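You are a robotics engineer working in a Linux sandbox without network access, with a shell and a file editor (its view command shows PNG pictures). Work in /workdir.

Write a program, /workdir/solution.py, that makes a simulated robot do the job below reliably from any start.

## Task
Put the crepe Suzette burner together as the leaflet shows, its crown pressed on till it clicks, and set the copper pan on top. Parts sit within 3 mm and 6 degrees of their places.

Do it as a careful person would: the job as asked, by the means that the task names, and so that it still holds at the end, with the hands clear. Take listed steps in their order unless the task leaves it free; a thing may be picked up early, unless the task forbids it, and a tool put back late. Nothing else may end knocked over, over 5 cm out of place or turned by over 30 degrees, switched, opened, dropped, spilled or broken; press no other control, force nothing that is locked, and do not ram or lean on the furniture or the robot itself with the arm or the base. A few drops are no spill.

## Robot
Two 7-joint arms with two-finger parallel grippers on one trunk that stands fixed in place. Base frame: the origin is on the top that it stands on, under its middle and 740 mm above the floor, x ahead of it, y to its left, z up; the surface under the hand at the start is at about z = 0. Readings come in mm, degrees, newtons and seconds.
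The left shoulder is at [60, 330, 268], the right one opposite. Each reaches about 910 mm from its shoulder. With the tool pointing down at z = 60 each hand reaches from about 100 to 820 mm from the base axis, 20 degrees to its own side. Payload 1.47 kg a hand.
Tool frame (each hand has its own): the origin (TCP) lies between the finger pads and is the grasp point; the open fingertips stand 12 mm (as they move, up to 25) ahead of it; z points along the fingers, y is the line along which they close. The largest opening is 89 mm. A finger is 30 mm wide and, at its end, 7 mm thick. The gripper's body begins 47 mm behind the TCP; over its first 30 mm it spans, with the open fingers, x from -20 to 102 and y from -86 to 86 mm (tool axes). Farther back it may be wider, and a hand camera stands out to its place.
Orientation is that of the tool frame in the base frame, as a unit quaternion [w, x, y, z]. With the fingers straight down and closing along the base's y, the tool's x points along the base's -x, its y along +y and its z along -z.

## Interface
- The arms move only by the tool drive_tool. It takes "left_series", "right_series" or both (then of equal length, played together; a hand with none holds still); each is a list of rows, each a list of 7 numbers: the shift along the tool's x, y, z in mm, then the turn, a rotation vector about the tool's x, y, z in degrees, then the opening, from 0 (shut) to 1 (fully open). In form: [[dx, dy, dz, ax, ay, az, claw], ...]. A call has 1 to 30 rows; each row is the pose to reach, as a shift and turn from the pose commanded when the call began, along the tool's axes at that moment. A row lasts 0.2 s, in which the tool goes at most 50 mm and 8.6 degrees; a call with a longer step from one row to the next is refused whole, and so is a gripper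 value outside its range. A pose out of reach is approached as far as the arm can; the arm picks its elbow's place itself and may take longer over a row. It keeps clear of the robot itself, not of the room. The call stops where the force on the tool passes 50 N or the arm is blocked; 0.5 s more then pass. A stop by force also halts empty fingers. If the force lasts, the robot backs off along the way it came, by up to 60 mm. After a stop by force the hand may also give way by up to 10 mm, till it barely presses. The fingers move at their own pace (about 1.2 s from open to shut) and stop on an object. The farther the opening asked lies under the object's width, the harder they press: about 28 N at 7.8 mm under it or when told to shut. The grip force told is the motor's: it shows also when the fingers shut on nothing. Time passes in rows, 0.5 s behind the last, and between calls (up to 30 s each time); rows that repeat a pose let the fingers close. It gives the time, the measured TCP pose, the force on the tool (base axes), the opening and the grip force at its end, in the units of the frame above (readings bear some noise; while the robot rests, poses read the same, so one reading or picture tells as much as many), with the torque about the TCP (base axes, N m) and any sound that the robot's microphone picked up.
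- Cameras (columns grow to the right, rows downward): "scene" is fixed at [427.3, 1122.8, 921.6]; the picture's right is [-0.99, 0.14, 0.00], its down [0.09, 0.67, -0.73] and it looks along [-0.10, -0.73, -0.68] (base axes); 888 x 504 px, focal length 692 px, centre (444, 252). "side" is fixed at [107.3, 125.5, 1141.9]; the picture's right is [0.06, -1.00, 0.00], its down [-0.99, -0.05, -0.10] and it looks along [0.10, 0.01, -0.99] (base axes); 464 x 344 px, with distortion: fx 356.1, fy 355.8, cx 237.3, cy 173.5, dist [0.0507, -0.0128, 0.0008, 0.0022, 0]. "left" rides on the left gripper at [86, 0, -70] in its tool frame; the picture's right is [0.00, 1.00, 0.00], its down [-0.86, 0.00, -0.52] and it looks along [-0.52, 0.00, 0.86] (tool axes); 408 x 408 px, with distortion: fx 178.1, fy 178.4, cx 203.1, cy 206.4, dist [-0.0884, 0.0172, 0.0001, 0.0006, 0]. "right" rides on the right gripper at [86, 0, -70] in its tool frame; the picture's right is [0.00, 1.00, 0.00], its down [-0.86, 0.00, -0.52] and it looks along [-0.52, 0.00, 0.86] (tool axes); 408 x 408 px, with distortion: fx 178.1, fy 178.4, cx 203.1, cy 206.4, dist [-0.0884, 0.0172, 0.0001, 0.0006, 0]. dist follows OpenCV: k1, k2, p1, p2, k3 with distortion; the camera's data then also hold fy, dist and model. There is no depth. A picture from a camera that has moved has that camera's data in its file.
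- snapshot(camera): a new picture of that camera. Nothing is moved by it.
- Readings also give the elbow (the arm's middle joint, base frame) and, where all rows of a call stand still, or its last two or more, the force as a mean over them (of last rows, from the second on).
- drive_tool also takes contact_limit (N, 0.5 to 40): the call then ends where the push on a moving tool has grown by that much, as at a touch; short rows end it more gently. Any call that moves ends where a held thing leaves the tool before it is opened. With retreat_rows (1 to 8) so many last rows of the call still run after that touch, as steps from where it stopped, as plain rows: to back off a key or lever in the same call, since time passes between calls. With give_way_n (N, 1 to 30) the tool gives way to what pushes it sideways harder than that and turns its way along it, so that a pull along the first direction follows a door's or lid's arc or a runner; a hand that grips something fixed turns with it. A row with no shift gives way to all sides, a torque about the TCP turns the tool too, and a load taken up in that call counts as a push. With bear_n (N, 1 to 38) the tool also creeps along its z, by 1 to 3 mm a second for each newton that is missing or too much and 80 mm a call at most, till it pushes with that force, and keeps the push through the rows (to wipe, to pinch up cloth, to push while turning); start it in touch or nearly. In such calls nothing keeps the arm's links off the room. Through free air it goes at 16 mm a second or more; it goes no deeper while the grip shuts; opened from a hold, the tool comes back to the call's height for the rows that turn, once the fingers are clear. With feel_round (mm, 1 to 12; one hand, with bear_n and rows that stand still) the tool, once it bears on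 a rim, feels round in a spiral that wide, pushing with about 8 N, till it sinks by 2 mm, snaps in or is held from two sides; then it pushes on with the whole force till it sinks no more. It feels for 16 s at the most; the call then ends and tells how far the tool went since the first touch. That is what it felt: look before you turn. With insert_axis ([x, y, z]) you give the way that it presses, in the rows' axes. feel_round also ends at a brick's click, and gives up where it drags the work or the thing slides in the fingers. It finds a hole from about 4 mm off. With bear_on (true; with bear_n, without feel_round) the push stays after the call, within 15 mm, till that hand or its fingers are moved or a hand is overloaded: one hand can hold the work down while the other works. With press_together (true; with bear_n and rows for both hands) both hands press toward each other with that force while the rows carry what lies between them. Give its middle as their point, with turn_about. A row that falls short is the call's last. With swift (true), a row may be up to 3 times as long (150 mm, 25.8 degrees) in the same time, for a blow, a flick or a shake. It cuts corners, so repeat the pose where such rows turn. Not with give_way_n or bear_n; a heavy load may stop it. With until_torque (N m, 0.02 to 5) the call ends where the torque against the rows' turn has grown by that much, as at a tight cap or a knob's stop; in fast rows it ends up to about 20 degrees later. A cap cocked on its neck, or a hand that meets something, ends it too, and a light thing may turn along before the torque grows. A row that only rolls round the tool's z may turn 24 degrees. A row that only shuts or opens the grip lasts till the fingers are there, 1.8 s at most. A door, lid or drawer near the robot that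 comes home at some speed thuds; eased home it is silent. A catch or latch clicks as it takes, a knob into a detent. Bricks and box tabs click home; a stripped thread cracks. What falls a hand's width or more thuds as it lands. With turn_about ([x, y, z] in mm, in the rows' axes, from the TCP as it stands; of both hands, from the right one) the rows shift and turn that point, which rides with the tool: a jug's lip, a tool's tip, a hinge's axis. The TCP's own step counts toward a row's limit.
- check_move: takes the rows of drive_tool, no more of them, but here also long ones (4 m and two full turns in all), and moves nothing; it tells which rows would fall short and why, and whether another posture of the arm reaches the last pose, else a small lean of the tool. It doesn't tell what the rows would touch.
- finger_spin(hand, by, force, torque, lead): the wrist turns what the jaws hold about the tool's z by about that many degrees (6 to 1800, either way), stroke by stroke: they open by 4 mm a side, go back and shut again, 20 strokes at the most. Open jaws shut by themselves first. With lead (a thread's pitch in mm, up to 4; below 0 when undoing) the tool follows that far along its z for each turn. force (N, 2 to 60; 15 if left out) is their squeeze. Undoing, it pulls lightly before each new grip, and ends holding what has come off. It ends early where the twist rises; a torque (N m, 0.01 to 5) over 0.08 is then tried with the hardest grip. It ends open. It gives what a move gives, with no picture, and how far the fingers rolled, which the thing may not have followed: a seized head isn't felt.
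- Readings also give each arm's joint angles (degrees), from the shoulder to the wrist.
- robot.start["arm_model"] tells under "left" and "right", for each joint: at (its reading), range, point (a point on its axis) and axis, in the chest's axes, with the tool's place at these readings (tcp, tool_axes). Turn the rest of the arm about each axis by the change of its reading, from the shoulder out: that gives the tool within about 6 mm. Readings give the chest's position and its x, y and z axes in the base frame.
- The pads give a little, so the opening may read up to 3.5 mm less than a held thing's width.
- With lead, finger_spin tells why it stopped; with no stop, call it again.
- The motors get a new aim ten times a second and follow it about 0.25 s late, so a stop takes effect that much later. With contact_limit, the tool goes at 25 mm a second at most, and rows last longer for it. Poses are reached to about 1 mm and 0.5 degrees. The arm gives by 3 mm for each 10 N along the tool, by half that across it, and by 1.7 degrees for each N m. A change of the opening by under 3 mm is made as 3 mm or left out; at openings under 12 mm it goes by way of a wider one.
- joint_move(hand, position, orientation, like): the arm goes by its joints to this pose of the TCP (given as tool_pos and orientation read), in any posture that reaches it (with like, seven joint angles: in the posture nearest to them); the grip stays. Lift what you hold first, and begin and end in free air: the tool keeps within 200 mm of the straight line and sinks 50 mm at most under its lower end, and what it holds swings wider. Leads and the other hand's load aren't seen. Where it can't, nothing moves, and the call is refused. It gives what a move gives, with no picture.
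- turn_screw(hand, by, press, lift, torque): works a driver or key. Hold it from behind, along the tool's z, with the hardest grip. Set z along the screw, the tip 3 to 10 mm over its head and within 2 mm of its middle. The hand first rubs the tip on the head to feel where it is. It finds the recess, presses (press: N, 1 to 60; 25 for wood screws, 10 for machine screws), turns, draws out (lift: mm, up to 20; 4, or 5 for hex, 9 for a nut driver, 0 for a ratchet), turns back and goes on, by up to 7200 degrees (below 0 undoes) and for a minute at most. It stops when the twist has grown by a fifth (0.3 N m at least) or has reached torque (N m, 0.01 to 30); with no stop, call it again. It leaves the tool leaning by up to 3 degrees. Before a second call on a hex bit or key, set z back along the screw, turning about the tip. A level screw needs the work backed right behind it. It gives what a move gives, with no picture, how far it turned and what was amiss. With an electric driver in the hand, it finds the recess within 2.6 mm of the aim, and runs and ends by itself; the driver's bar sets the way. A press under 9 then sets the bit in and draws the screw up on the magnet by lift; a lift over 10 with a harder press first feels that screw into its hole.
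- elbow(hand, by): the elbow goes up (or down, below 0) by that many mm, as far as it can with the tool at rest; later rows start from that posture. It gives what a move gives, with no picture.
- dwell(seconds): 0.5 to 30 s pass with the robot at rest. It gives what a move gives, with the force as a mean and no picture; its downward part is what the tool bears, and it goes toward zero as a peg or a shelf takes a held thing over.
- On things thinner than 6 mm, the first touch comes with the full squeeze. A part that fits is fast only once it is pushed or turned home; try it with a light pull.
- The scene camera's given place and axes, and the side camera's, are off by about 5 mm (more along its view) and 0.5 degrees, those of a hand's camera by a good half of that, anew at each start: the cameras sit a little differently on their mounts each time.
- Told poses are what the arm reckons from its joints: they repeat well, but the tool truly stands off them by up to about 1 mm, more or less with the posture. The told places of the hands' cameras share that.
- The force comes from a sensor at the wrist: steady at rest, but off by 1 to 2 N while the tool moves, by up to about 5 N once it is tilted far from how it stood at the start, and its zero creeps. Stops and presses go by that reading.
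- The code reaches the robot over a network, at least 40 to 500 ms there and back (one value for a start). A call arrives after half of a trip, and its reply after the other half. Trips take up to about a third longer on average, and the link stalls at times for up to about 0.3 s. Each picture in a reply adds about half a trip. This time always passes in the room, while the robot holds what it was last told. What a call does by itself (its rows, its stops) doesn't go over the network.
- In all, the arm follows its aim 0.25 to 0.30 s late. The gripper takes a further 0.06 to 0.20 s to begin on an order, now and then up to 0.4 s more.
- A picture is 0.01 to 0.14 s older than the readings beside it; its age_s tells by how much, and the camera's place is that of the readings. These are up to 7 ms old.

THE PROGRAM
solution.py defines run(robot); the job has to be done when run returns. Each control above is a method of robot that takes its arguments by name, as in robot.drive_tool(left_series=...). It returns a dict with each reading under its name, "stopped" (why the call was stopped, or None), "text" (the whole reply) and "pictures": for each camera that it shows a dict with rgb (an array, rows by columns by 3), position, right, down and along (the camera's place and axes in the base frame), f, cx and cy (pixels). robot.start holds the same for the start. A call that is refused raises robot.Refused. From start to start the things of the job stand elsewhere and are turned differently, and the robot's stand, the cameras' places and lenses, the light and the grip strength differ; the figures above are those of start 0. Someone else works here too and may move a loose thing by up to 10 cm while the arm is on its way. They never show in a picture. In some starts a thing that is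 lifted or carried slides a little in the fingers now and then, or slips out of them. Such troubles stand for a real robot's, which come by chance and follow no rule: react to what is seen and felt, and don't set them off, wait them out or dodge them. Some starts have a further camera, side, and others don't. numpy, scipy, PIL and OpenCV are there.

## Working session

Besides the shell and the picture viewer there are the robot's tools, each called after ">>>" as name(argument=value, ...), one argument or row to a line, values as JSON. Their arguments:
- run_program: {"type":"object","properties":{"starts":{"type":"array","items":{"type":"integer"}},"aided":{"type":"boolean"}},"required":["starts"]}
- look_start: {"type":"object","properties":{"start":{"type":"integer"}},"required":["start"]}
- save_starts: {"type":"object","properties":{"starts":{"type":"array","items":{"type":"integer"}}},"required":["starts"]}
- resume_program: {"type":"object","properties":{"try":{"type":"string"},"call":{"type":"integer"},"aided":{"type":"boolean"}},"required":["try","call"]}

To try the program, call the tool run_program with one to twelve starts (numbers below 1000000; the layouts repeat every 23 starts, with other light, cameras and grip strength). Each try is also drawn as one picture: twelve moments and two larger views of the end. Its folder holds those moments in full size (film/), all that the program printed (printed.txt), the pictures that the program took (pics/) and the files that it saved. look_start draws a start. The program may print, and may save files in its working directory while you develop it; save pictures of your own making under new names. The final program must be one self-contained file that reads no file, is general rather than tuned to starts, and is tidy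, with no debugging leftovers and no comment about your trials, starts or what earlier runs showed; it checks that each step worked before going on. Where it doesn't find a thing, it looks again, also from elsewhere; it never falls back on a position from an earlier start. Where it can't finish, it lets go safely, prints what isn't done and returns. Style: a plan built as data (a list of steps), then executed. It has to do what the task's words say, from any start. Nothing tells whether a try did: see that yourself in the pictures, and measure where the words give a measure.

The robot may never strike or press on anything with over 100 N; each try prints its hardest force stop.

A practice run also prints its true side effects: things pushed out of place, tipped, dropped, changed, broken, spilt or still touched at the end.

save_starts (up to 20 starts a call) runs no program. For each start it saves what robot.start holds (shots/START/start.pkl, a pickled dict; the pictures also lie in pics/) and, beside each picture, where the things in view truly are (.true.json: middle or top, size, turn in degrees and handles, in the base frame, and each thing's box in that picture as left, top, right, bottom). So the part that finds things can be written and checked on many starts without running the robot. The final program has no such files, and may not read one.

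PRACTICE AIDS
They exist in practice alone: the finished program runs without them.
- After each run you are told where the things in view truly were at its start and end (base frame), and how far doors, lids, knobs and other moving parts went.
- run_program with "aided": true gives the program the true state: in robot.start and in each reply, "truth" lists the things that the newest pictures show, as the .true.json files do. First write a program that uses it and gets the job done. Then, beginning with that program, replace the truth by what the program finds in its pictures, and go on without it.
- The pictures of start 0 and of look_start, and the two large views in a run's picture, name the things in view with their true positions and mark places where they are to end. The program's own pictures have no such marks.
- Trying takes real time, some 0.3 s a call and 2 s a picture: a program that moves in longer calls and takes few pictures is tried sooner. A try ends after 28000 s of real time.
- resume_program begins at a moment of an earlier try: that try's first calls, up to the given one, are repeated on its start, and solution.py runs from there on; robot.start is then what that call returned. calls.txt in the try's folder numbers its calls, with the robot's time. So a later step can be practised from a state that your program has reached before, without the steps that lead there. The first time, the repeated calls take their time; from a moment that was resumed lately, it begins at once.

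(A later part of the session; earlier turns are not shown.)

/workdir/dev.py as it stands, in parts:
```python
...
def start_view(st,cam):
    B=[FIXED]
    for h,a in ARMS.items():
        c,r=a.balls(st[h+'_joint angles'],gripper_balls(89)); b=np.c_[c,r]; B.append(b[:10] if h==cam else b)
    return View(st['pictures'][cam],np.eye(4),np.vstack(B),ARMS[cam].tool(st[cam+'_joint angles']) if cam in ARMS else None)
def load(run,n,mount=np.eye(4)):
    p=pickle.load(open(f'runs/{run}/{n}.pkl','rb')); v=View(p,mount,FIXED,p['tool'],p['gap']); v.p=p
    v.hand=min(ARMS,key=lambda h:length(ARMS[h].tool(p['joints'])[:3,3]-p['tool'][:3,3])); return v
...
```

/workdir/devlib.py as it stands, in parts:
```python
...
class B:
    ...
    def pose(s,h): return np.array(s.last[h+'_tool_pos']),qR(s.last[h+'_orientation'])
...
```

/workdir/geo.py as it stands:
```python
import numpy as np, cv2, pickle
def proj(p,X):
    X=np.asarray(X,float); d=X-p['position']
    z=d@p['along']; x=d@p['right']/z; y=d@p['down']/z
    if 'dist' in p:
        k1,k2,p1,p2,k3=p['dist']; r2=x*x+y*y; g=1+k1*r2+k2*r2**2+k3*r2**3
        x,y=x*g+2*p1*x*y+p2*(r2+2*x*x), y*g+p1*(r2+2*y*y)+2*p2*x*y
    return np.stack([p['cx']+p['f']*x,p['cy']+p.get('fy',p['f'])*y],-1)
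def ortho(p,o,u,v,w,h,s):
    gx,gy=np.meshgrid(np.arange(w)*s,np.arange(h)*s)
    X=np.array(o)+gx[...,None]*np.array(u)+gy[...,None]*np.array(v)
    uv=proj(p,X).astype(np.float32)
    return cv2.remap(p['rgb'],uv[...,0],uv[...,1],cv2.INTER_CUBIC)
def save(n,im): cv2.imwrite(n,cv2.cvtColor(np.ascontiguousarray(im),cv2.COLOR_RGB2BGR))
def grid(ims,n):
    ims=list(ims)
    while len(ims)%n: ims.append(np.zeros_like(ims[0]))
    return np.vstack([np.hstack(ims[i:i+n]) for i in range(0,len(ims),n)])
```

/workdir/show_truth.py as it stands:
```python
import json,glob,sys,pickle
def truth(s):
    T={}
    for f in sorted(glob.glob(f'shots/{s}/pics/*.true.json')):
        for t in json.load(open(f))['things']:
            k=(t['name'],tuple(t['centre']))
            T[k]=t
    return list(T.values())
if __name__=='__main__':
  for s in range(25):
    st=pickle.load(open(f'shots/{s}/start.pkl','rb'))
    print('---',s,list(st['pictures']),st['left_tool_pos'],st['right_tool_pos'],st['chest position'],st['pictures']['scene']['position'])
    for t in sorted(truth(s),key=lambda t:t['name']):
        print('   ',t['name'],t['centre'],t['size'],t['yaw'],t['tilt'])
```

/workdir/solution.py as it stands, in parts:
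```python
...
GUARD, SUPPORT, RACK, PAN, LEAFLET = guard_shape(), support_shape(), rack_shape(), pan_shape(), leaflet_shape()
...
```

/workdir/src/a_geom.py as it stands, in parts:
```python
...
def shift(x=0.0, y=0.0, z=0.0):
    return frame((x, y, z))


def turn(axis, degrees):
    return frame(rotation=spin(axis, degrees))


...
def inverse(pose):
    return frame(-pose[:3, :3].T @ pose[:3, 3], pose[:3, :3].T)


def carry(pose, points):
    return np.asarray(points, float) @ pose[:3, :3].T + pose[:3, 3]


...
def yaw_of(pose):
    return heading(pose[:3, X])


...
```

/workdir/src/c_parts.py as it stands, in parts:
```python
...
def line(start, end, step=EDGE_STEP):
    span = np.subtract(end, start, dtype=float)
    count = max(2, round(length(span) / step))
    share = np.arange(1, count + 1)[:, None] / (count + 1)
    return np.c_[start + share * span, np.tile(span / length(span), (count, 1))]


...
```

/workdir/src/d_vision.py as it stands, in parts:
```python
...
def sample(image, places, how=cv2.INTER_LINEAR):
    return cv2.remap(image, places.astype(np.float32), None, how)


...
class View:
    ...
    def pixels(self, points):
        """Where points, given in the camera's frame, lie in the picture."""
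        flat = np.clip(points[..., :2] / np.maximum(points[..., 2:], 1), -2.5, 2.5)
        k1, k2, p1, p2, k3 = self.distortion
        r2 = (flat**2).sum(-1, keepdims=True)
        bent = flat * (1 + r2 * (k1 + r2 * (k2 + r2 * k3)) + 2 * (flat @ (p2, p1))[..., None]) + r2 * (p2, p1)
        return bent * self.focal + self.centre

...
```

```bash
cd /workdir && cat src/d_vision.py && cat dev.py devtruth.py
```

```text
# ----------------------------------------------------------------------------
# Seeing: things are picked out on charts of the table, then fitted by their edges
# ----------------------------------------------------------------------------

def edge_tensor(image, blur):
    """The products of the colour gradients, as three channels."""
    smooth = cv2.GaussianBlur(image, (0, 0), blur)
    dx, dy = (cv2.Sobel(smooth, -1, *order, scale=0.125) for order in ((1, 0), (0, 1)))
    return np.dstack([(dx * dx).mean(2), (dx * dy).mean(2), (dy * dy).mean(2)])


def sample(image, places, how=cv2.INTER_LINEAR):
    return cv2.remap(image, places.astype(np.float32), None, how)


def edge_field(tensor, faint, spread):
    """Thinned edges as two channels, the cosine and sine of twice their direction."""
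    doubled = tensor[..., 2] - tensor[..., 0] - 2j * tensor[..., 1]
    strength = np.sqrt(abs(doubled))
    across = np.exp(0.5j * np.angle(-doubled))
    places, step = np.dstack(np.indices(strength.shape)[::-1]), np.dstack([across.real, across.imag])
    crest = (strength >= sample(strength, places + step)) & (strength > sample(strength, places - step))
    field = crest * doubled / (abs(doubled) + faint**2)
    field = cv2.GaussianBlur(np.dstack([field.real, field.imag]).astype(np.float32), (0, 0), spread)
    return field * (2.3 * spread)


def doubled_direction(directions):
    x, y = np.moveaxis(directions, -1, 0)[:2]
    return np.stack([x * x - y * y, 2 * x * y], -1) / (x * x + y * y + 1e-12)[..., None]


def gripper_solid(gap):
    def solid(x, y, z):
        back, aside = finger_reach(gap) + 2 - z, abs(y) - gap / 2
        finger = (abs(x) < 17) & between(back, 0, 90) & between(aside, -1, np.interp(back, [25, 60], [11, 44]))
        links = (abs(x) < 17) & (back > 48) & between(aside, -14, 0)
        return finger | links | (abs(x) < 30) & (abs(y) < 62) & between(z, -140, -38)
    return solid


class View:
    """One picture, with its camera and with the parts of the robot that are in its way."""

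    def __init__(self, picture, mount, robot_balls, tool=None, gap=FULL_GAP):
        self.rgb = picture["rgb"].astype(np.float32)
        axes = Rotation.from_matrix(np.c_[picture["right"], picture["down"], picture["along"]])
        self.told = frame(picture["position"], axes.as_matrix())
        self.pose = self.told @ mount
        self.focal = np.array([picture["f"], picture.get("fy", picture["f"])])
        self.centre = np.array([picture["cx"], picture["cy"]])
        self.distortion = picture.get("dist", np.zeros(5))
        self.tool = tool
        self.screens = [] if tool is None else [(tool, gripper_solid(gap))]
        self.clear = np.pad(np.ones(np.subtract(self.rgb.shape[:2], 6), np.float32), 3)
        self.blot(self.clear, robot_balls)
        self.open = self.clear.copy()
        if tool is not None:
            self.blot(self.open, placed_balls(tool, gripper_balls(gap)[:-3]))
        doubled = cv2.resize(self.rgb, None, fx=2, fy=2, interpolation=cv2.INTER_CUBIC)
        self.tensor = edge_tensor(doubled, 1.0) * 4

    @cached_property
    def fields(self):
        """Edges blurred widely and narrowly, at twice the picture's size."""
        return [edge_field(self.tensor, 3.0, spread) for spread in (5.0, 2.0)]

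    @cached_property
    def tints(self):
        """How dark and how warm in colour each pixel is beside the table."""
        pixels = self.rgb[self.open > 0]
        low, high = np.percentile(pixels.sum(1), (55, 92))
        table = np.median(pixels[between(pixels.sum(1), low - 1, high + 1)], 0)
        relative = (cv2.GaussianBlur(self.rgb, (0, 0), 0.6) + 6) / (table + 6)
        warm = np.clip((np.log(relative[..., 0] / relative[..., 2]) - 0.25) / 0.3, 0, 1)
        return {DARK: np.clip((0.62 - relative.mean(2)) / 0.2, 0, 1) * (1 - warm), WARM: warm}

    def pixels(self, points):
        """Where points, given in the camera's frame, lie in the picture."""
        flat = np.clip(points[..., :2] / np.maximum(points[..., 2:], 1), -2.5, 2.5)
        k1, k2, p1, p2, k3 = self.distortion
        r2 = (flat**2).sum(-1, keepdims=True)
        bent = flat * (1 + r2 * (k1 + r2 * (k2 + r2 * k3)) + 2 * (flat @ (p2, p1))[..., None]) + r2 * (p2, p1)
        return bent * self.focal + self.centre

    def project(self, poses, edges):
        """The pixels of edge samples, and the step in pixels from one sample to the next."""
        axes = np.swapaxes(poses[..., :3, :3], -1, -2)
        points = edges[:, :3] @ axes + poses[..., None, :3, 3]
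        pixels = self.pixels(points)
        return pixels, (self.pixels(points + 0.1 * EDGE_STEP * edges[:, 3:] @ axes) - pixels) * 10

    def blot(self, mask, balls):
        centres = carry(inverse(self.pose), balls[:, :3])
        around = circle(6, 0)[:, :3] / 6
        for centre, radius in zip(centres, balls[:, 3]):
            if centre[Z] > 0.7 * radius:
                rim = around @ np.linalg.svd(centre[None])[2][::-1] * radius + centre
                cv2.fillConvexPoly(mask, cv2.convexHull(self.pixels(rim).round().astype(np.int32)), 0)

    def visible(self, shape, pose, screens):
        """The edges of a shape at this pose that neither it nor anything else hides."""
        eye = self.pose[:3, 3]
        edges = shape.outline(carry(inverse(pose), eye))
        pixels, steps = self.project(inverse(self.pose) @ pose, edges)
        edges = edges[(sample(self.clear, pixels[None])[0] > 0.9) & (length(steps) > 0.15)]
        for place, solid in [(pose, shape.solid), *self.screens, *screens]:
            points = carry(inverse(place) @ pose, edges[:, :3])
            rays = carry(inverse(place), eye) - points
            reach = length(rays)[:, None]
            share = np.minimum(np.linspace(1.5, min(reach.max(initial=2), 330), 170) / reach, 1)
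            inside = solid(*(points.T[..., None] + rays.T[..., None] * share).astype(np.float32))
            edges = edges[~inside.any(1)]
        return edges

    def seek(self, pixels, normals, reach):
        """How far along each normal the picture has an edge, and how distinct it is."""
        offsets = np.arange(-reach, reach + 0.01, 0.25)
        places = (pixels[:, None] + offsets[:, None] * normals[:, None]) * 2 + 0.5
        xx, xy, yy = np.moveaxis(sample(self.tensor, places, cv2.INTER_CUBIC), -1, 0)
        a, b = normals[:, :1], normals[:, 1:]
        across = np.sqrt(np.maximum(xx * a * a + 2 * xy * a * b + yy * b * b, 0))
        along = np.sqrt(np.maximum(xx + yy - across**2, 0))[:, 1:-1]
        before, here, after = across[:, :-2], across[:, 1:-1], across[:, 2:]
        crest = (here > before) & (here >= after) & (here > 2.5) & (here > 2 * along)
        merit = crest * np.sqrt(here) * np.exp(-2 * (offsets[1:-1] / reach) ** 2)
        best = np.arange(len(pixels)), merit.argmax(1)
        bend = np.minimum(before[best] - 2 * here[best] + after[best], -1e-6)
        between_samples = np.clip(0.125 * (before[best] - after[best]) / bend, -0.25, 0.25)
        return offsets[1:-1][best[1]] + between_samples, crest[best] * np.minimum(here[best] / 10, 1)


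def adjust(sights, seen_from, spread, reaches=(3, 2, 1.5, 1.25)):
    """Fit some numbers so that edges meet the pictures; also tell how much of each sight then does.

    A sight is a view with the edges that show in it. seen_from(view, numbers) gives their pose
    in that camera, and spread how far from zero the numbers may be expected.
    """
    numbers, nudges = np.zeros(len(spread)), np.eye(len(spread)) * 0.01
    for reach in reaches:
        rows = []
        for view, edges in sights:
            poses = np.array([seen_from(view, numbers + nudge) for nudge in [0, *nudges]])
            pixels, steps = view.project(poses, edges)
            normals = steps[0, :, ::-1] * (1, -1) / length(steps[0])[:, None]
            offsets, distinct = view.seek(pixels[0], normals, reach)
            slopes = ((pixels[1:] - pixels[0]) * normals).sum(-1).T / 0.01
            rows.append((slopes, offsets, distinct, np.minimum(length(steps[0]) / 2, 1)))
        slopes, offsets, distinct, extent = map(np.concatenate, zip(*rows))
        change, prior = np.zeros(len(spread)), np.diag(1 / np.square(spread))
        for _ in range(5):
            weights = extent * distinct / (0.2 + (offsets - slopes @ change) ** 2 * (1.6 / reach) ** 2)
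            weighted = slopes.T * weights
            change = np.linalg.solve(weighted @ slopes + prior, weighted @ offsets - prior @ numbers)
        numbers = numbers + change
    tallies = [(extent @ ((distinct > 0) & (abs(offsets - slopes @ change) < 0.6)), extent.sum())
               for slopes, offsets, distinct, extent in rows]
    return numbers, np.array(tallies)


def agreement(sights, poses, sharp):
    """How well the edges of the sights lie on edges in the pictures, for each of many poses."""
    total, extent = np.zeros(len(poses)), 10.0
    for view, edges in sights:
        pixels, steps = view.project(inverse(view.pose) @ poses, edges[::1 + len(edges) // 300])
        field = sample(view.fields[sharp], pixels * 2 + 0.5)
        weights = np.minimum(length(steps[0]) / 2, 1)
        total += np.minimum((field * doubled_direction(steps)).sum(-1), 1) @ weights
        extent += weights.sum()
    return total / extent


@dataclass
class Fit:
    pose: np.ndarray
    score: float   # the share of its visible edges that the pictures bear out
    extent: float  # how much of its edges is visible, in pairs of pixels


def sights_of(shape, pose, views, screens):
    sights = [(view, view.visible(shape, pose, screens)) for view in views]
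    return [sight for sight in sights if len(sight[1]) > 3]


def fit(shape, pose, views, spread, screens=(), pivot=None, hunt=True):
    """Fit a shape's pose. It may be off by about `spread`, a twist about the pivot frame."""
    pivot = pose if pivot is None else pivot
    spread = np.maximum(spread, 0.01)
    local = inverse(pivot) @ pose
    sights = sights_of(shape, pose, views, screens)
    if sights and hunt:
        best, chance = np.zeros(6), np.random.default_rng(0)
        for scale, sharp in ((1, 0), (0.5, 0), (0.3, 1), (0.12, 1)):
            twists = best + np.vstack([np.zeros(6), chance.normal(0, scale * spread, (300, 6))])
            merit = agreement(sights, pivot @ from_twist(twists) @ local, sharp)
            best = twists[(merit - 0.004 * length(twists / spread) ** 2).argmax()]
        local = from_twist(best) @ local
        sights = sights_of(shape, pivot @ local, views, screens)
    if not sights:
        return Fit(pose, 0.0, 0.0)
    twist, tallies = adjust(sights, lambda view, twist: inverse(view.pose) @ pivot @ from_twist(twist) @ local,
                            spread, (2, 1.5, 1.25, 1.25))
    matched, extent = tallies.sum(0)
    return Fit(pivot @ from_twist(twist) @ local, matched / (extent + 3), extent)


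class Chart:
    """What some views show of a stretch of the table, mapped from above at any height."""

    def __init__(self, views, low, high, cell=2.0):
        self.views, self.cell, self.spectra = views, cell, {}
        counts = [next_fast_len(int(span / cell)) for span in np.subtract(high, low)]
        self.places = np.dstack(np.indices(counts[::-1])[::-1]) * cell + low

    def spectrum(self, kind, z):
        """The evidence for edges or for a tint at this height, ready for correlating."""
        if (kind, z) not in self.spectra:
            total, weights = 0, 0.01
            for view in self.views:
                points = carry(inverse(view.pose), np.dstack([self.places, np.full(self.places.shape[:2], z)]))
                pixels = view.pixels(points)
                footprint = (length(points) / view.focal[0]) ** 2 * length(points) / abs(view.pose[Z, 3] - z)
                weight = sample(view.open, pixels) / footprint
                if kind == EDGE:
                    tensor = edge_tensor(sample(view.rgb, pixels, cv2.INTER_CUBIC), 0.7)
                    evidence = edge_field(tensor, self.cell * 0.8, 1.0) @ np.complex64([1, 1j])
                else:
                    evidence = sample(view.tints[kind], pixels)
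                total, weights = total + weight * evidence, weights + weight
            self.spectra[kind, z] = fft2((total / weights).astype(np.complex64))
        return self.spectra[kind, z]

    def likeness(self, shape, yaw):
        """How much each place looks like the shape's marks, turned by yaw."""
        total = 0
        for kind, samples, weight in shape.marks:
            samples = moved(turn(Z, yaw), samples)
            stencil = np.zeros(self.places.shape[:2], np.complex64)
            columns, rows = np.round(samples[:, :2] / self.cell).astype(int).T
            values = doubled_direction(samples[:, 3:]) @ (1, 1j) if kind == EDGE else 1
            np.add.at(stencil, (rows, columns), values * weight / len(samples))
            total = total + self.spectrum(kind, round(samples[0, Z])) * fft2(stencil).conj()
        return ifft2(total).real

    def candidates(self, shape, allowed, count):
        """The likeliest poses of a shape among the allowed places, with their likeness."""
        best, best_yaw = np.full(allowed.shape, -1.0), np.zeros(allowed.shape)
        for yaw in np.arange(0, shape.period, 4.5) if shape.period and shape is not GUARD else [0]:
            likeness = self.likeness(shape, yaw)
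            best_yaw[likeness > best] = yaw
            best = np.maximum(best, likeness)
        best, found = np.where(allowed, best, -1), []
        for _ in range(count):
            peak = np.unravel_index(best.argmax(), best.shape)
            found.append((upright(*self.places[peak], 0, best_yaw[peak]), best[peak]))
            best[length(self.places - self.places[peak]) < 20] = -1
        return found
import pickle,time,sys,glob,os
exec(''.join(open(f).read() for f in sorted(glob.glob('src/[a-e]_*.py'))+['devtruth.py']))
from show_truth import truth
from geo import save,grid
from meas import pack
np.set_printoptions(suppress=True,linewidth=200,precision=2)
ST0=pickle.load(open('shots/0/start.pkl','rb')); ARMS={h:Arm(h,ST0) for h in('left','right')}
FIXED=np.vstack([b.balls() for b in POLE+ARMS['left'].column+ARMS['right'].column])
def start_view(st,cam):
    B=[FIXED]
    for h,a in ARMS.items():
        c,r=a.balls(st[h+'_joint angles'],gripper_balls(89)); b=np.c_[c,r]; B.append(b[:10] if h==cam else b)
    return View(st['pictures'][cam],np.eye(4),np.vstack(B),ARMS[cam].tool(st[cam+'_joint angles']) if cam in ARMS else None)
def load(run,n,mount=np.eye(4)):
    p=pickle.load(open(f'runs/{run}/{n}.pkl','rb')); v=View(p,mount,FIXED,p['tool'],p['gap']); v.p=p
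    v.hand=min(ARMS,key=lambda h:length(ARMS[h].tool(p['joints'])[:3,3]-p['tool'][:3,3])); return v
def draw(v,items,zoom=2,crop=True,label=''):
    im=cv2.resize((255*np.clip(v.rgb/215.,0,1)**.75).astype(np.uint8),None,fx=zoom,fy=zoom,interpolation=cv2.INTER_CUBIC); U=[]
    for shape,pose,screens in items:
        E=v.visible(shape,pose,screens)
        if len(E)<2: continue
        uv,st=v.project(inverse(v.pose)@pose,E); n=st[:,::-1]*(1,-1)/length(st)[:,None]; o,d=v.seek(uv,n,1.25); U.append(uv)
        for q,ok in zip(uv,(d>0)&(abs(o)<.6)): cv2.circle(im,np.int32(((q+.5)*zoom-.5)*16),9,(0,255,0) if ok else (255,0,0),-1,cv2.LINE_AA,4)
    if crop and U:
        U=np.vstack(U); lo=np.maximum((U.min(0)-12)*zoom,0).astype(int); hi=((U.max(0)+12)*zoom).astype(int); im=np.ascontiguousarray(im[lo[1]:hi[1],lo[0]:hi[0]])
    cv2.putText(im,label,(2,12),0,.45,(255,0,255),1); return im
def err(shape,P,T):
    d=to_twist(inverse(T)@P)
    if shape.period==0: d=np.r_[P[:3,3]-T[:3,3],lean_of(P),0,0]
    else: d[5]=wrap(d[5],shape.period)
    return d.round(1)
def truth_pose(t):
    n=t['name']; P=upright(*t['centre'][:2],0,t['yaw'])
    if n=='flame regulator': return REGULATOR,P@shift(0,47.5)@turn(Z,-90)
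    if n=='copper pan': return PAN,P@shift(-55)
    if n=='pan support': return SUPPORT,P@shift(2.5,0,4)
    S={'burner base':BASE,'fuel cup':CUP,'wick block':WICK,'burner crown':CROWN,'copper wind guard':GUARD,'slotted block':RACK,'leaflet':LEAFLET}.get(n)
    return S,P
```

```bash
cd /workdir && cat exp1.py && cat t2.py && cat show_truth.py
```

```text
import pickle
LOG=open('log.txt','w')
def log(*a):
    print(*[np.round(x,2).tolist() if isinstance(x,(np.ndarray,float)) else x for x in a],file=LOG,flush=True)
class H:
    def __init__(s,robot,name):
        s.robot,s.name=robot,name; s.arm=Arm(name,robot.start); s.opening=89.; s.read(robot.start)
    def read(s,r):
        w,*v=r[s.name+'_orientation']; s.pose=frame(r[s.name+'_tool_pos'],Rotation.from_quat([*v,w]).as_matrix())
        s.joints=np.array(r[s.name+'_joint angles']); s.gap=r[s.name+'_finger_gap']; s.force=np.array(r[s.name+'_force']); s.r=r
        return r
    def glide(s,T,pace=25,hold=1,tag='',**o):
        tw=to_twist(inverse(s.pose)@T); n=int(np.ceil(max(length(tw[:3])/pace,length(tw[3:])/7,1)))
        rows=[[*(tw*min(i/n,1)).tolist(),s.opening/89] for i in range(1,n+hold+1)]
        r=s.read(s.robot.drive_tool(**{s.name+'_series':rows},**o))
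        log('glide',tag,'err',(s.pose[:3,3]-T[:3,3]).round(1),'F',s.force,'gap',s.gap,(r['stopped'] or '').split(': ')[-1][:40],{k:v for k,v in r.items() if not k.startswith(('left','right','chest','stopped')) and k not in('time','text','truth','pictures')} or '')
        return r
    def grip(s,mm):
        s.opening=mm; return s.glide(s.pose,tag='grip')
    def go(s,q,room,B):
        P=s.arm.path(s.joints,q,B,room)
        for w in P:
            W=s.arm.tool(w); x,y,z,k=Rotation.from_matrix(W[:3,:3]).as_quat()
            log('jm to',w.round(),'from',s.joints.round(),'clear',s.arm.clearance(np.linspace(s.joints,w,30),B,room).min())
            r=s.read(s.robot.joint_move(hand=s.name,position=W[:3,3].tolist(),orientation=[k,x,y,z],like=w.tolist()))
            log('   t',r['time'],'dq',abs(s.joints-w).max(),'err',s.pose[:3,3]-W[:3,3],'F',s.force,'gap',s.gap,r['stopped'])
    def snap(s,name,cam=None):
        cam=cam or s.name
        r=s.robot.snapshot(camera=cam); p=r['pictures'][cam]
        pickle.dump(dict(p,tool=s.pose,gap=s.gap,joints=s.joints,truth=r.get('truth')),open(name+'.pkl','wb'))
        return r.get('truth')

seats=[(CUP,shift(z=24),80,16),(WICK,shift(z=28),70,38),(CROWN,shift(z=50),60,38),(REGULATOR,upright(0,0,65,-90),50,26),(GUARD,shift(z=16),95,62)]+[(SUPPORT,turn(Z,a)@shift(58.5,0,70),60,37) for a in NOTCHES]+[(PAN,shift(z=112),50,15)]
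def run(robot):
    hands=[H(robot,'left'),H(robot,'right')]; T=[]; done=[]
    def learn(tr):
        for t in tr:
            S,P=truth_pose(t)
            if not S: continue
            m=[k for k in T if k[0] is S and (S is not SUPPORT or length(k[1][:2,3]-P[:2,3])<20)]
            if not m: T.append([S,P])
            elif not any(m[0] is d for d in done): m[0][1]=P
    def obst(h,me=None,other=True):
        o=[k for k in hands if k is not h][0]
        r=POLE+o.arm.column+[k.placed(t[1],4 if t[0] is BASE or any(t is d for d in done) else 1) for t in T if t is not me for k in t[0].bulk]
        if other: r=r+[Block(shift(*(c-(0,0,k))),2*k,k) for c,k in zip(*o.arm.balls(o.joints,gripper_balls(89))) if k>20]
        return r
    def park(h):
        Q=np.array([[a,b,0,c,0,180-b-c,0.] for a in(-55,-30,0,-80,20) for b,c in((-45,135),(-20,115))]); c=h.arm.clearance(Q,gripper_balls(h.gap),obst(h)); h.go(Q[np.minimum(c,30).argmax()],obst(h),gripper_balls(h.gap)); h.parked=True
    learn(robot.start['truth'])
    for h in hands:
        park(h)
    for h in hands:
        for k,az in enumerate((80,15,-50)):
            W=shift(*h.arm.shoulder[:2])@turn(Z,-az*h.arm.side)@shift(330,0,330)@turn(Y,-8)@turn(Z,180)@FINGERS_DOWN
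            S=stance(h.arm,W,0,gripper_balls(89),obst(h))
            if S: h.go(S.joints,obst(h),gripper_balls(89)); learn(h.snap(f'sv_{h.name}{k}'))
            else: log('no view',az)
        park(h)
    for c in ('scene','side'): learn(h.snap(c,c))
    for i,(shape,seat,rise,first) in enumerate(seats):
        tag=f'{i}'; me=[t for t in T if t[0] is shape and not any(t is d for d in done)][0]; B=[t for t in T if t[0] is BASE][0]
        for rep in range(3):
            best=(40,); base=B[1]
            for h in hands:
                room=obst(h,me,False)
                for g in sorted(shape.grasps,key=lambda g:g.cost):
                    lim=best[0]-g.cost
                    if lim<=0: break
                    p=best_stance(h.arm,[P@g.tool for P in turns_of(shape,me[1])],110,gripper_balls(g.opening),room,lim)
                    q=p and best_stance(h.arm,[P@g.tool for P in turns_of(shape,base@seat)],rise,gripper_balls(g.width+12),room,lim-p.cost)
                    if q: best=(p.cost+q.cost+g.cost,h,g,p,q)
            c,h,g,p,q=best; log('=====',shape.name,h.name,c,'tilt',180-lean_of(g.tool))
            o=[k for k in hands if k is not h][0]
            h.parked=False
            if not o.parked: park(o)
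            h.grip(g.opening); h.go(p.joints,obst(h),gripper_balls(g.opening)); was=me[1]; learn(h.snap(tag+'a'))
            if length(was[:3,3]-me[1][:3,3])>3: continue
            G=p.tool; h.glide(shift(z=0 if g.inset else 45)@G@shift(z=-g.inset),contact_limit=8); learn(h.snap(tag+'b'))
            if length(was[:3,3]-me[1][:3,3])<3: break
            log('MOVED'); h.glide(shift(z=110)@G)
        h.glide(G,contact_limit=8); h.grip(0); h.snap(tag+'c'); h.glide(shift(z=110)@G,hold=4)
        log('held',h.r[h.name+'_torque'],[(t['centre'],t['tilt']) for t in h.snap(tag+'d') if truth_pose(t)[0] is shape and t['foot_top_z'][0]>30])
        held=carry(inverse(g.tool),shape.edges[::5,:3]); me[1]=shift(0,0,-500); done.append(me)
        h.go(q.joints,obst(h,me),np.vstack([gripper_balls(h.gap),np.c_[held,np.full(len(held),3)]])); learn(h.snap(tag+'e'))
        Q=B[1]@inverse(base)@q.tool
        h.glide(shift(z=first)@Q); h.snap(tag+'f')
        h.glide(shift(z=-5)@Q,pace=5,contact_limit=8,tag='insert')
        if shape is CROWN: h.snap(tag+'f2'); h.glide(shift(z=-8)@Q,pace=2,contact_limit=30,tag='press')
        if shape is SUPPORT:
            for dy in (.8,-.8,1.6,-1.6):
                if h.pose[2,3]<Q[2,3]+3: break
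                h.glide(shift(z=16)@Q@shift(0,dy)); h.glide(shift(z=-5)@Q@shift(0,dy),pace=5,contact_limit=5,tag='again')
        h.snap(tag+'g'); h.grip(g.width+12); Q=Q@shift(z=-g.inset); g.inset and h.glide(Q); h.glide(shift(z=rise+30)@Q); tr=h.snap(tag+'h'); me[1]=B[1]@seat
        log([(t['name'],t['centre'],t['yaw'],t['tilt'],t['foot_top_z']) for t in tr if length(np.array(t['centre'][:2])-B[1][:2,3])<100 and t['name'].split()[-1] in(shape.name.split()[-1],'base')])
from dev import *
for s in range(int(sys.argv[1]),40,2):
    st=pickle.load(open(f'shots/{s}/start.pkl','rb')); T=[P for S,P in map(truth_pose,truth(s)) if S is LEAFLET][0]; o=[]; t0=time.time()
    for cam in('scene','side'):
        v=start_view(st,cam); ch=Chart([v],(-200,-900),(1100,900),4.0)
        ok=between(length(ch.places),300,900)
        c=[(fit(LEAFLET,P,[v],[8,6,6,1,.3,2]),l) for P,l in ch.candidates(LEAFLET,ok,2)]
        o+=[f"{cam[:2]} l{l:.2f} s{f.score:.2f} e{f.extent:.0f} {err(LEAFLET,f.pose,T)[[0,1,5]].round().astype(int).tolist()}" for f,l in c]
    print(s,' | '.join(o),f'{time.time()-t0:.0f}s',flush=True)
import json,glob,sys,pickle
def truth(s):
    T={}
    for f in sorted(glob.glob(f'shots/{s}/pics/*.true.json')):
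        for t in json.load(open(f))['things']:
            k=(t['name'],tuple(t['centre']))
            T[k]=t
    return list(T.values())
if __name__=='__main__':
  for s in range(25):
    st=pickle.load(open(f'shots/{s}/start.pkl','rb'))
    print('---',s,list(st['pictures']),st['left_tool_pos'],st['right_tool_pos'],st['chest position'],st['pictures']['scene']['position'])
    for t in sorted(truth(s),key=lambda t:t['name']):
        print('   ',t['name'],t['centre'],t['size'],t['yaw'],t['tilt'])
```

View /workdir/start0/pics/000_scene.png

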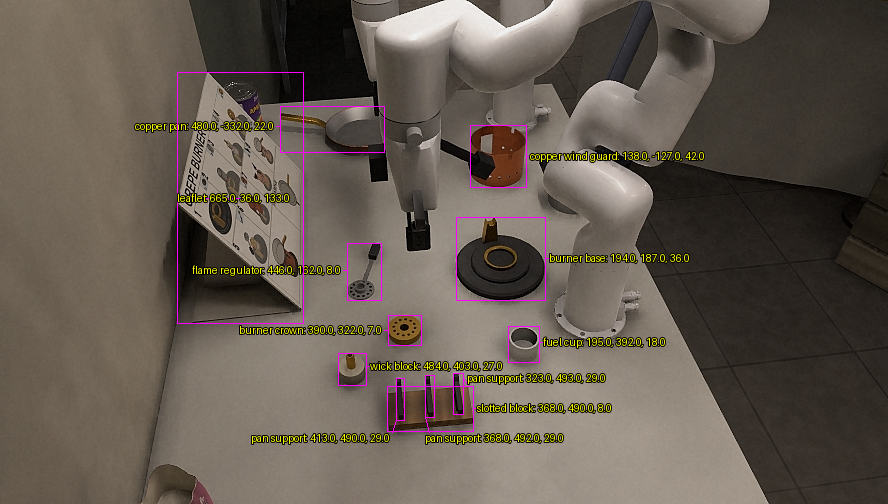

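```bash
cd /workdir && cat > t3.py <<'E'
from dev import *
for s in range(23):
    T=[(S,P) for S,P in map(truth_pose,truth(s)) if S]
    L=[P for S,P in T if S is LEAFLET][0]
    Li=inverse(L)
    o=carry(Li,[0,0,0])
    loc={S.name.split()[-1]:carry(Li,P[:3,3])[:2].round().astype(int).tolist() for S,P in T if S not in(LEAFLET,SUPPORT)}
    print(s,L[:2,3].round(),round(yaw_of(L)),'robot in L',o[:2].round(),loc)
E
python t3.py; cat lay2.py | head -30
```

```text
0 [665.  36.] -90 robot in L [  36. -665.] {'base': [-151, -471], 'cup': [-356, -470], 'block': [-454, -297], 'regulator': [-171, -204], 'guard': [163, -527], 'pan': [354, -238], 'crown': [-286, -275]}
1 [ 572. -154.] -90 robot in L [-154. -572.] {'base': [8, -567], 'cup': [-246, -436], 'block': [-267, -291], 'regulator': [-36, -209], 'guard': [110, -328], 'pan': [425, -162], 'crown': [-366, -418]}
2 [643. 171.] -91 robot in L [ 182. -640.] {'base': [-38, -219], 'cup': [-271, -608], 'block': [-300, -387], 'regulator': [-214, -469], 'guard': [183, -462], 'pan': [376, -163], 'crown': [-382, -221]}
3 [661. 150.] -90 robot in L [ 150. -661.] {'base': [-117, -407], 'cup': [-40, -202], 'block': [-463, -359], 'regulator': [-136, -205], 'guard': [89, -346], 'pan': [372, -165], 'crown': [-335, -518]}
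4 [ 675. -313.] -90 robot in L [-313. -675.] {'base': [11, -438], 'cup': [-405, -389], 'block': [-287, -212], 'regulator': [-210, -449], 'guard': [-115, -250], 'pan': [260, -260], 'crown': [-577, -353]}
5 [ 567. -326.] -100 robot in L [-223. -615.] {'base': [-73, -340], 'cup': [-106, -562], 'block': [-414, -364], 'regulator': [-255, -307], 'guard': [114, -316], 'pan': [394, -257], 'crown': [-225, -441]}
6 [394. 359.] 4 robot in L [-418. -331.] {'base': [-22, -412], 'cup': [-303, -267], 'block': [-350, -144], 'regulator': [-100, -214], 'guard': [102, -200], 'pan': [309, -316], 'crown': [-397, -542]}
7 [639. 312.] -87 robot in L [ 278. -654.] {'base': [87, -265], 'cup': [-327, -423], 'block': [-231, -271], 'regulator': [-141, -517], 'guard': [300, -115], 'pan': [547, -284], 'crown': [-281, -103]}
8 [ 608. -210.] -91 robot in L [-199. -612.] {'base': [-95, -405], 'cup': [-388, -615], 'block': [-354, -262], 'regulator': [-111, -179], 'guard': [122, -396], 'pan': [339, -355], 'crown': [-311, -439]}
9 [623. -94.] -91 robot in L [ -83. -625.] {'base': [199, -217], 'cup': [-352, -426], 'block': [-270, -293], 'regulator': [-97, -237], 'guard': [93, -536], 'pan': [434, -362], 'crown': [-292, -600]}
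10 [674. 159.] -89 robot in L [ 147. -677.] {'base': [-3, -270], 'cup': [-84, -441], 'block': [-233, -347], 'regulator': [-238, -163], 'guard': [181, -498], 'pan': [431, -338], 'crown': [-340, -418]}
11 [602.  19.] -87 robot in L [ -13. -602.] {'base': [-148, -231], 'cup': [-140, -473], 'block': [-314, -192], 'regulator': [-193, -386], 'guard': [43, -425], 'pan': [391, -242], 'crown': [-417, -216]}
12 [656. 246.] -93 robot in L [ 280. -642.] {'base': [77, -413], 'cup': [9, -275], 'block': [-284, -464], 'regulator': [-189, -415], 'guard': [165, -226], 'pan': [529, -349], 'crown': [-455, -316]}
13 [572. 100.] -46 robot in L [-325. -481.] {'base': [9, -438], 'cup': [-211, -622], 'block': [-199, -518], 'regulator': [-139, -181], 'guard': [110, -224], 'pan': [305, -290], 'crown': [-412, -156]}
14 [621. 115.] -88 robot in L [  93. -625.] {'base': [42, -457], 'cup': [-434, -422], 'block': [-318, -328], 'regulator': [-164, -373], 'guard': [275, -447], 'pan': [383, -220], 'crown': [-71, -208]}
15 [ 561. -285.] -92 robot in L [-265. -571.] {'base': [-48, -302], 'cup': [-421, -344], 'block': [-332, -405], 'regulator': [-202, -297], 'guard': [189, -319], 'pan': [391, -218], 'crown': [-412, -115]}
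16 [674. 151.] -91 robot in L [ 163. -671.] {'base': [-15, -381], 'cup': [-185, -320], 'block': [-280, -315], 'regulator': [-442, -341], 'guard': [221, -452], 'pan': [392, -238], 'crown': [-65, -196]}
17 [658. 163.] -90 robot in L [ 163. -658.] {'base': [19, -283], 'cup': [-105, -462], 'block': [-318, -252], 'regulator': [-132, -313], 'guard': [107, -472], 'pan': [399, -265], 'crown': [-294, -434]}
18 [622. -34.] -43 robot in L [-478. -399.] {'base': [-106, -382], 'cup': [-262, -410], 'block': [-369, -284], 'regulator': [-260, -213], 'guard': [106, -397], 'pan': [324, -402], 'crown': [-357, -428]}
19 [621.  18.] -92 robot in L [  40. -620.] {'base': [-85, -447], 'cup': [-414, -61], 'block': [-290, -250], 'regulator': [3, -243], 'guard': [129, -430], 'pan': [375, -242], 'crown': [-473, -524]}
20 [667.  56.] -90 robot in L [  56. -667.] {'base': [-52, -368], 'cup': [-307, -485], 'block': [-228, -235], 'regulator': [115, -189], 'guard': [150, -480], 'pan': [408, -268], 'crown': [-343, -209]}
21 [510.  85.] -91 robot in L [  94. -508.] {'base': [34, -274], 'cup': [-448, -361], 'block': [-307, -118], 'regulator': [-153, -294], 'guard': [234, -340], 'pan': [397, -156], 'crown': [-434, -189]}
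22 [631. 124.] -90 robot in L [ 124. -631.] {'base': [23, -426], 'cup': [-376, -414], 'block': [-207, -229], 'regulator': [159, -164], 'guard': [226, -443], 'pan': [472, -143], 'crown': [-321, -224]}
from show_truth import truth
import pickle,numpy as np,cv2
from geo import save,grid
o=[]
for s in range(40):
    T=truth(s)
    C=[t for t in T if t['name'] in('bag of sugar','can of fruit')]
    P=[t for t in T if t['name'] not in('bag of sugar','can of fruit','leaflet')]
    L=[t for t in T if t['name']=='leaflet'][0]
    a=np.radians(L['yaw']); n=np.array([-np.sin(a),np.cos(a)]);u=np.array([np.cos(a),np.sin(a)])
    r=[]
    for c in C:
        d=[(np.hypot(*(np.array(c['centre'])-p['centre'])[:2]),p['name']) for p in P]
        v=(np.array(c['centre'])-L['centre'])[:2]
        r.append(f"{c['name'][:3]}({v@u:.0f},{v@n:.0f}) {min(d)[0]:.0f} {min(d)[1].split()[-1]}")
    m=max((((np.array(p['centre'])-L['centre'])[:2]@n).round(),p['name'].split()[-1],((np.array(p['centre'])-L['centre'])[:2]@u).round()) for p in P)
    if s<26: print(s,r,'deepest',float(m[0]),m[1],float(m[2]))
ims=[cv2.resize(pickle.load(open(f'shots/{s}/start.pkl','rb'))['pictures']['scene']['rgb'],(444,252),interpolation=cv2.INTER_AREA) for s in range(1,17)]
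save('v/a.png',grid(ims,4))
```

```bash
cd /workdir && python - <<'E'
import pickle,cv2,numpy as np
ims=[]
for s in range(23):
    st=pickle.load(open(f'shots/{s}/start.pkl','rb'))
    im=cv2.resize(st['pictures']['scene']['rgb'],(400,227),interpolation=cv2.INTER_AREA); cv2.putText(im,str(s),(3,15),0,.6,(255,255,0),2); ims.append(im)
ims+= [ims[0]*0]*2
G=np.vstack([np.hstack(ims[i:i+5]) for i in range(0,25,5)])
cv2.imwrite('v/a.png',G[...,::-1])
E
```

```text
(no output)
```

View /workdir/v/a.png

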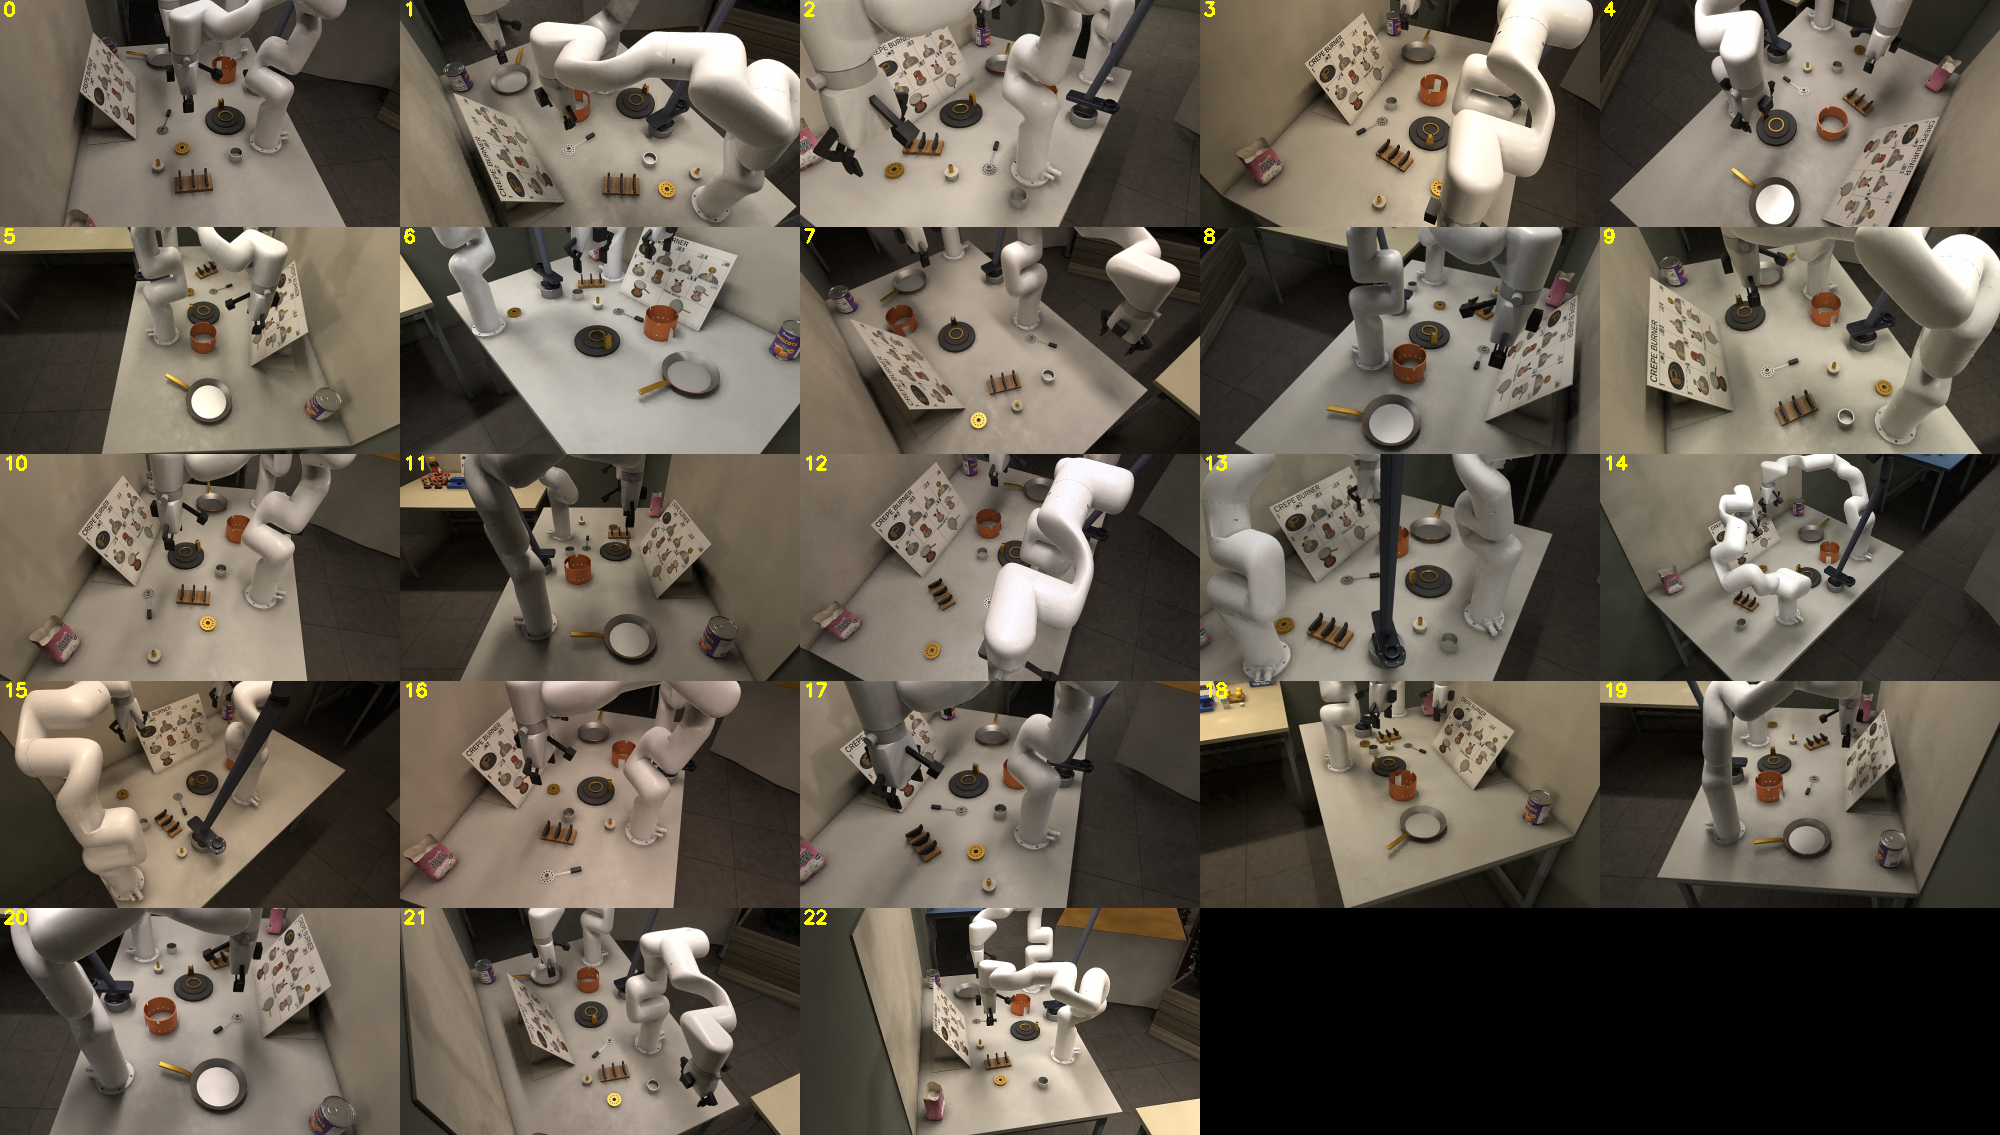

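```bash
cd /workdir && cat > t4.py <<'E'
from dev import *
sheet = shift(0, -94) @ turn(X, 62.5)
ims=[];acc=[]
for s in (0,3,6,10,12,16,20,23,26,29,33,35):
    st=pickle.load(open(f'shots/{s}/start.pkl','rb')); T=[P for S,P in map(truth_pose,truth(s)) if S is LEAFLET][0]
    v=start_view(st,'scene'); f=fit(LEAFLET,T,[v],[8,6,6,1,.3,1])
    u,w=np.meshgrid(np.arange(-220,220,1.),np.arange(305,-10,-1.))
    px=v.pixels(carry(inverse(v.pose)@f.pose@sheet,np.dstack([u,w,0*u])))
    im=sample(v.rgb,px,cv2.INTER_CUBIC); ims.append(np.clip(im*1.15,0,255).astype(np.uint8))
    t=v.tints; acc.append(np.dstack([sample(t[WARM],px),sample(t[DARK],px)*0,sample(t[DARK],px)]))
a=(np.median(acc,0)*255).astype(np.uint8); m=np.median(ims,0).astype(np.uint8)
def g(a):
    a=cv2.resize(a,None,fx=2,fy=2)
    for x in range(-200,201,50): cv2.putText(a,str(x),((x+220)*2-10,625),0,.4,(0,255,0),1); cv2.line(a,((x+220)*2,0),((x+220)*2,610),(0,160,0),1)
    for y in range(0,301,50): cv2.putText(a,str(y),(0,(305-y)*2),0,.4,(0,255,0),1); cv2.line(a,(0,(305-y)*2),(880,(305-y)*2),(0,160,0),1)
    return a
G=np.vstack([np.hstack(ims[:4]),np.hstack(ims[4:8]),np.hstack([g(a),g(m)])])
cv2.imwrite('v/a.png',G[...,::-1])
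E
python t4.py
```

```text
(no output)
```

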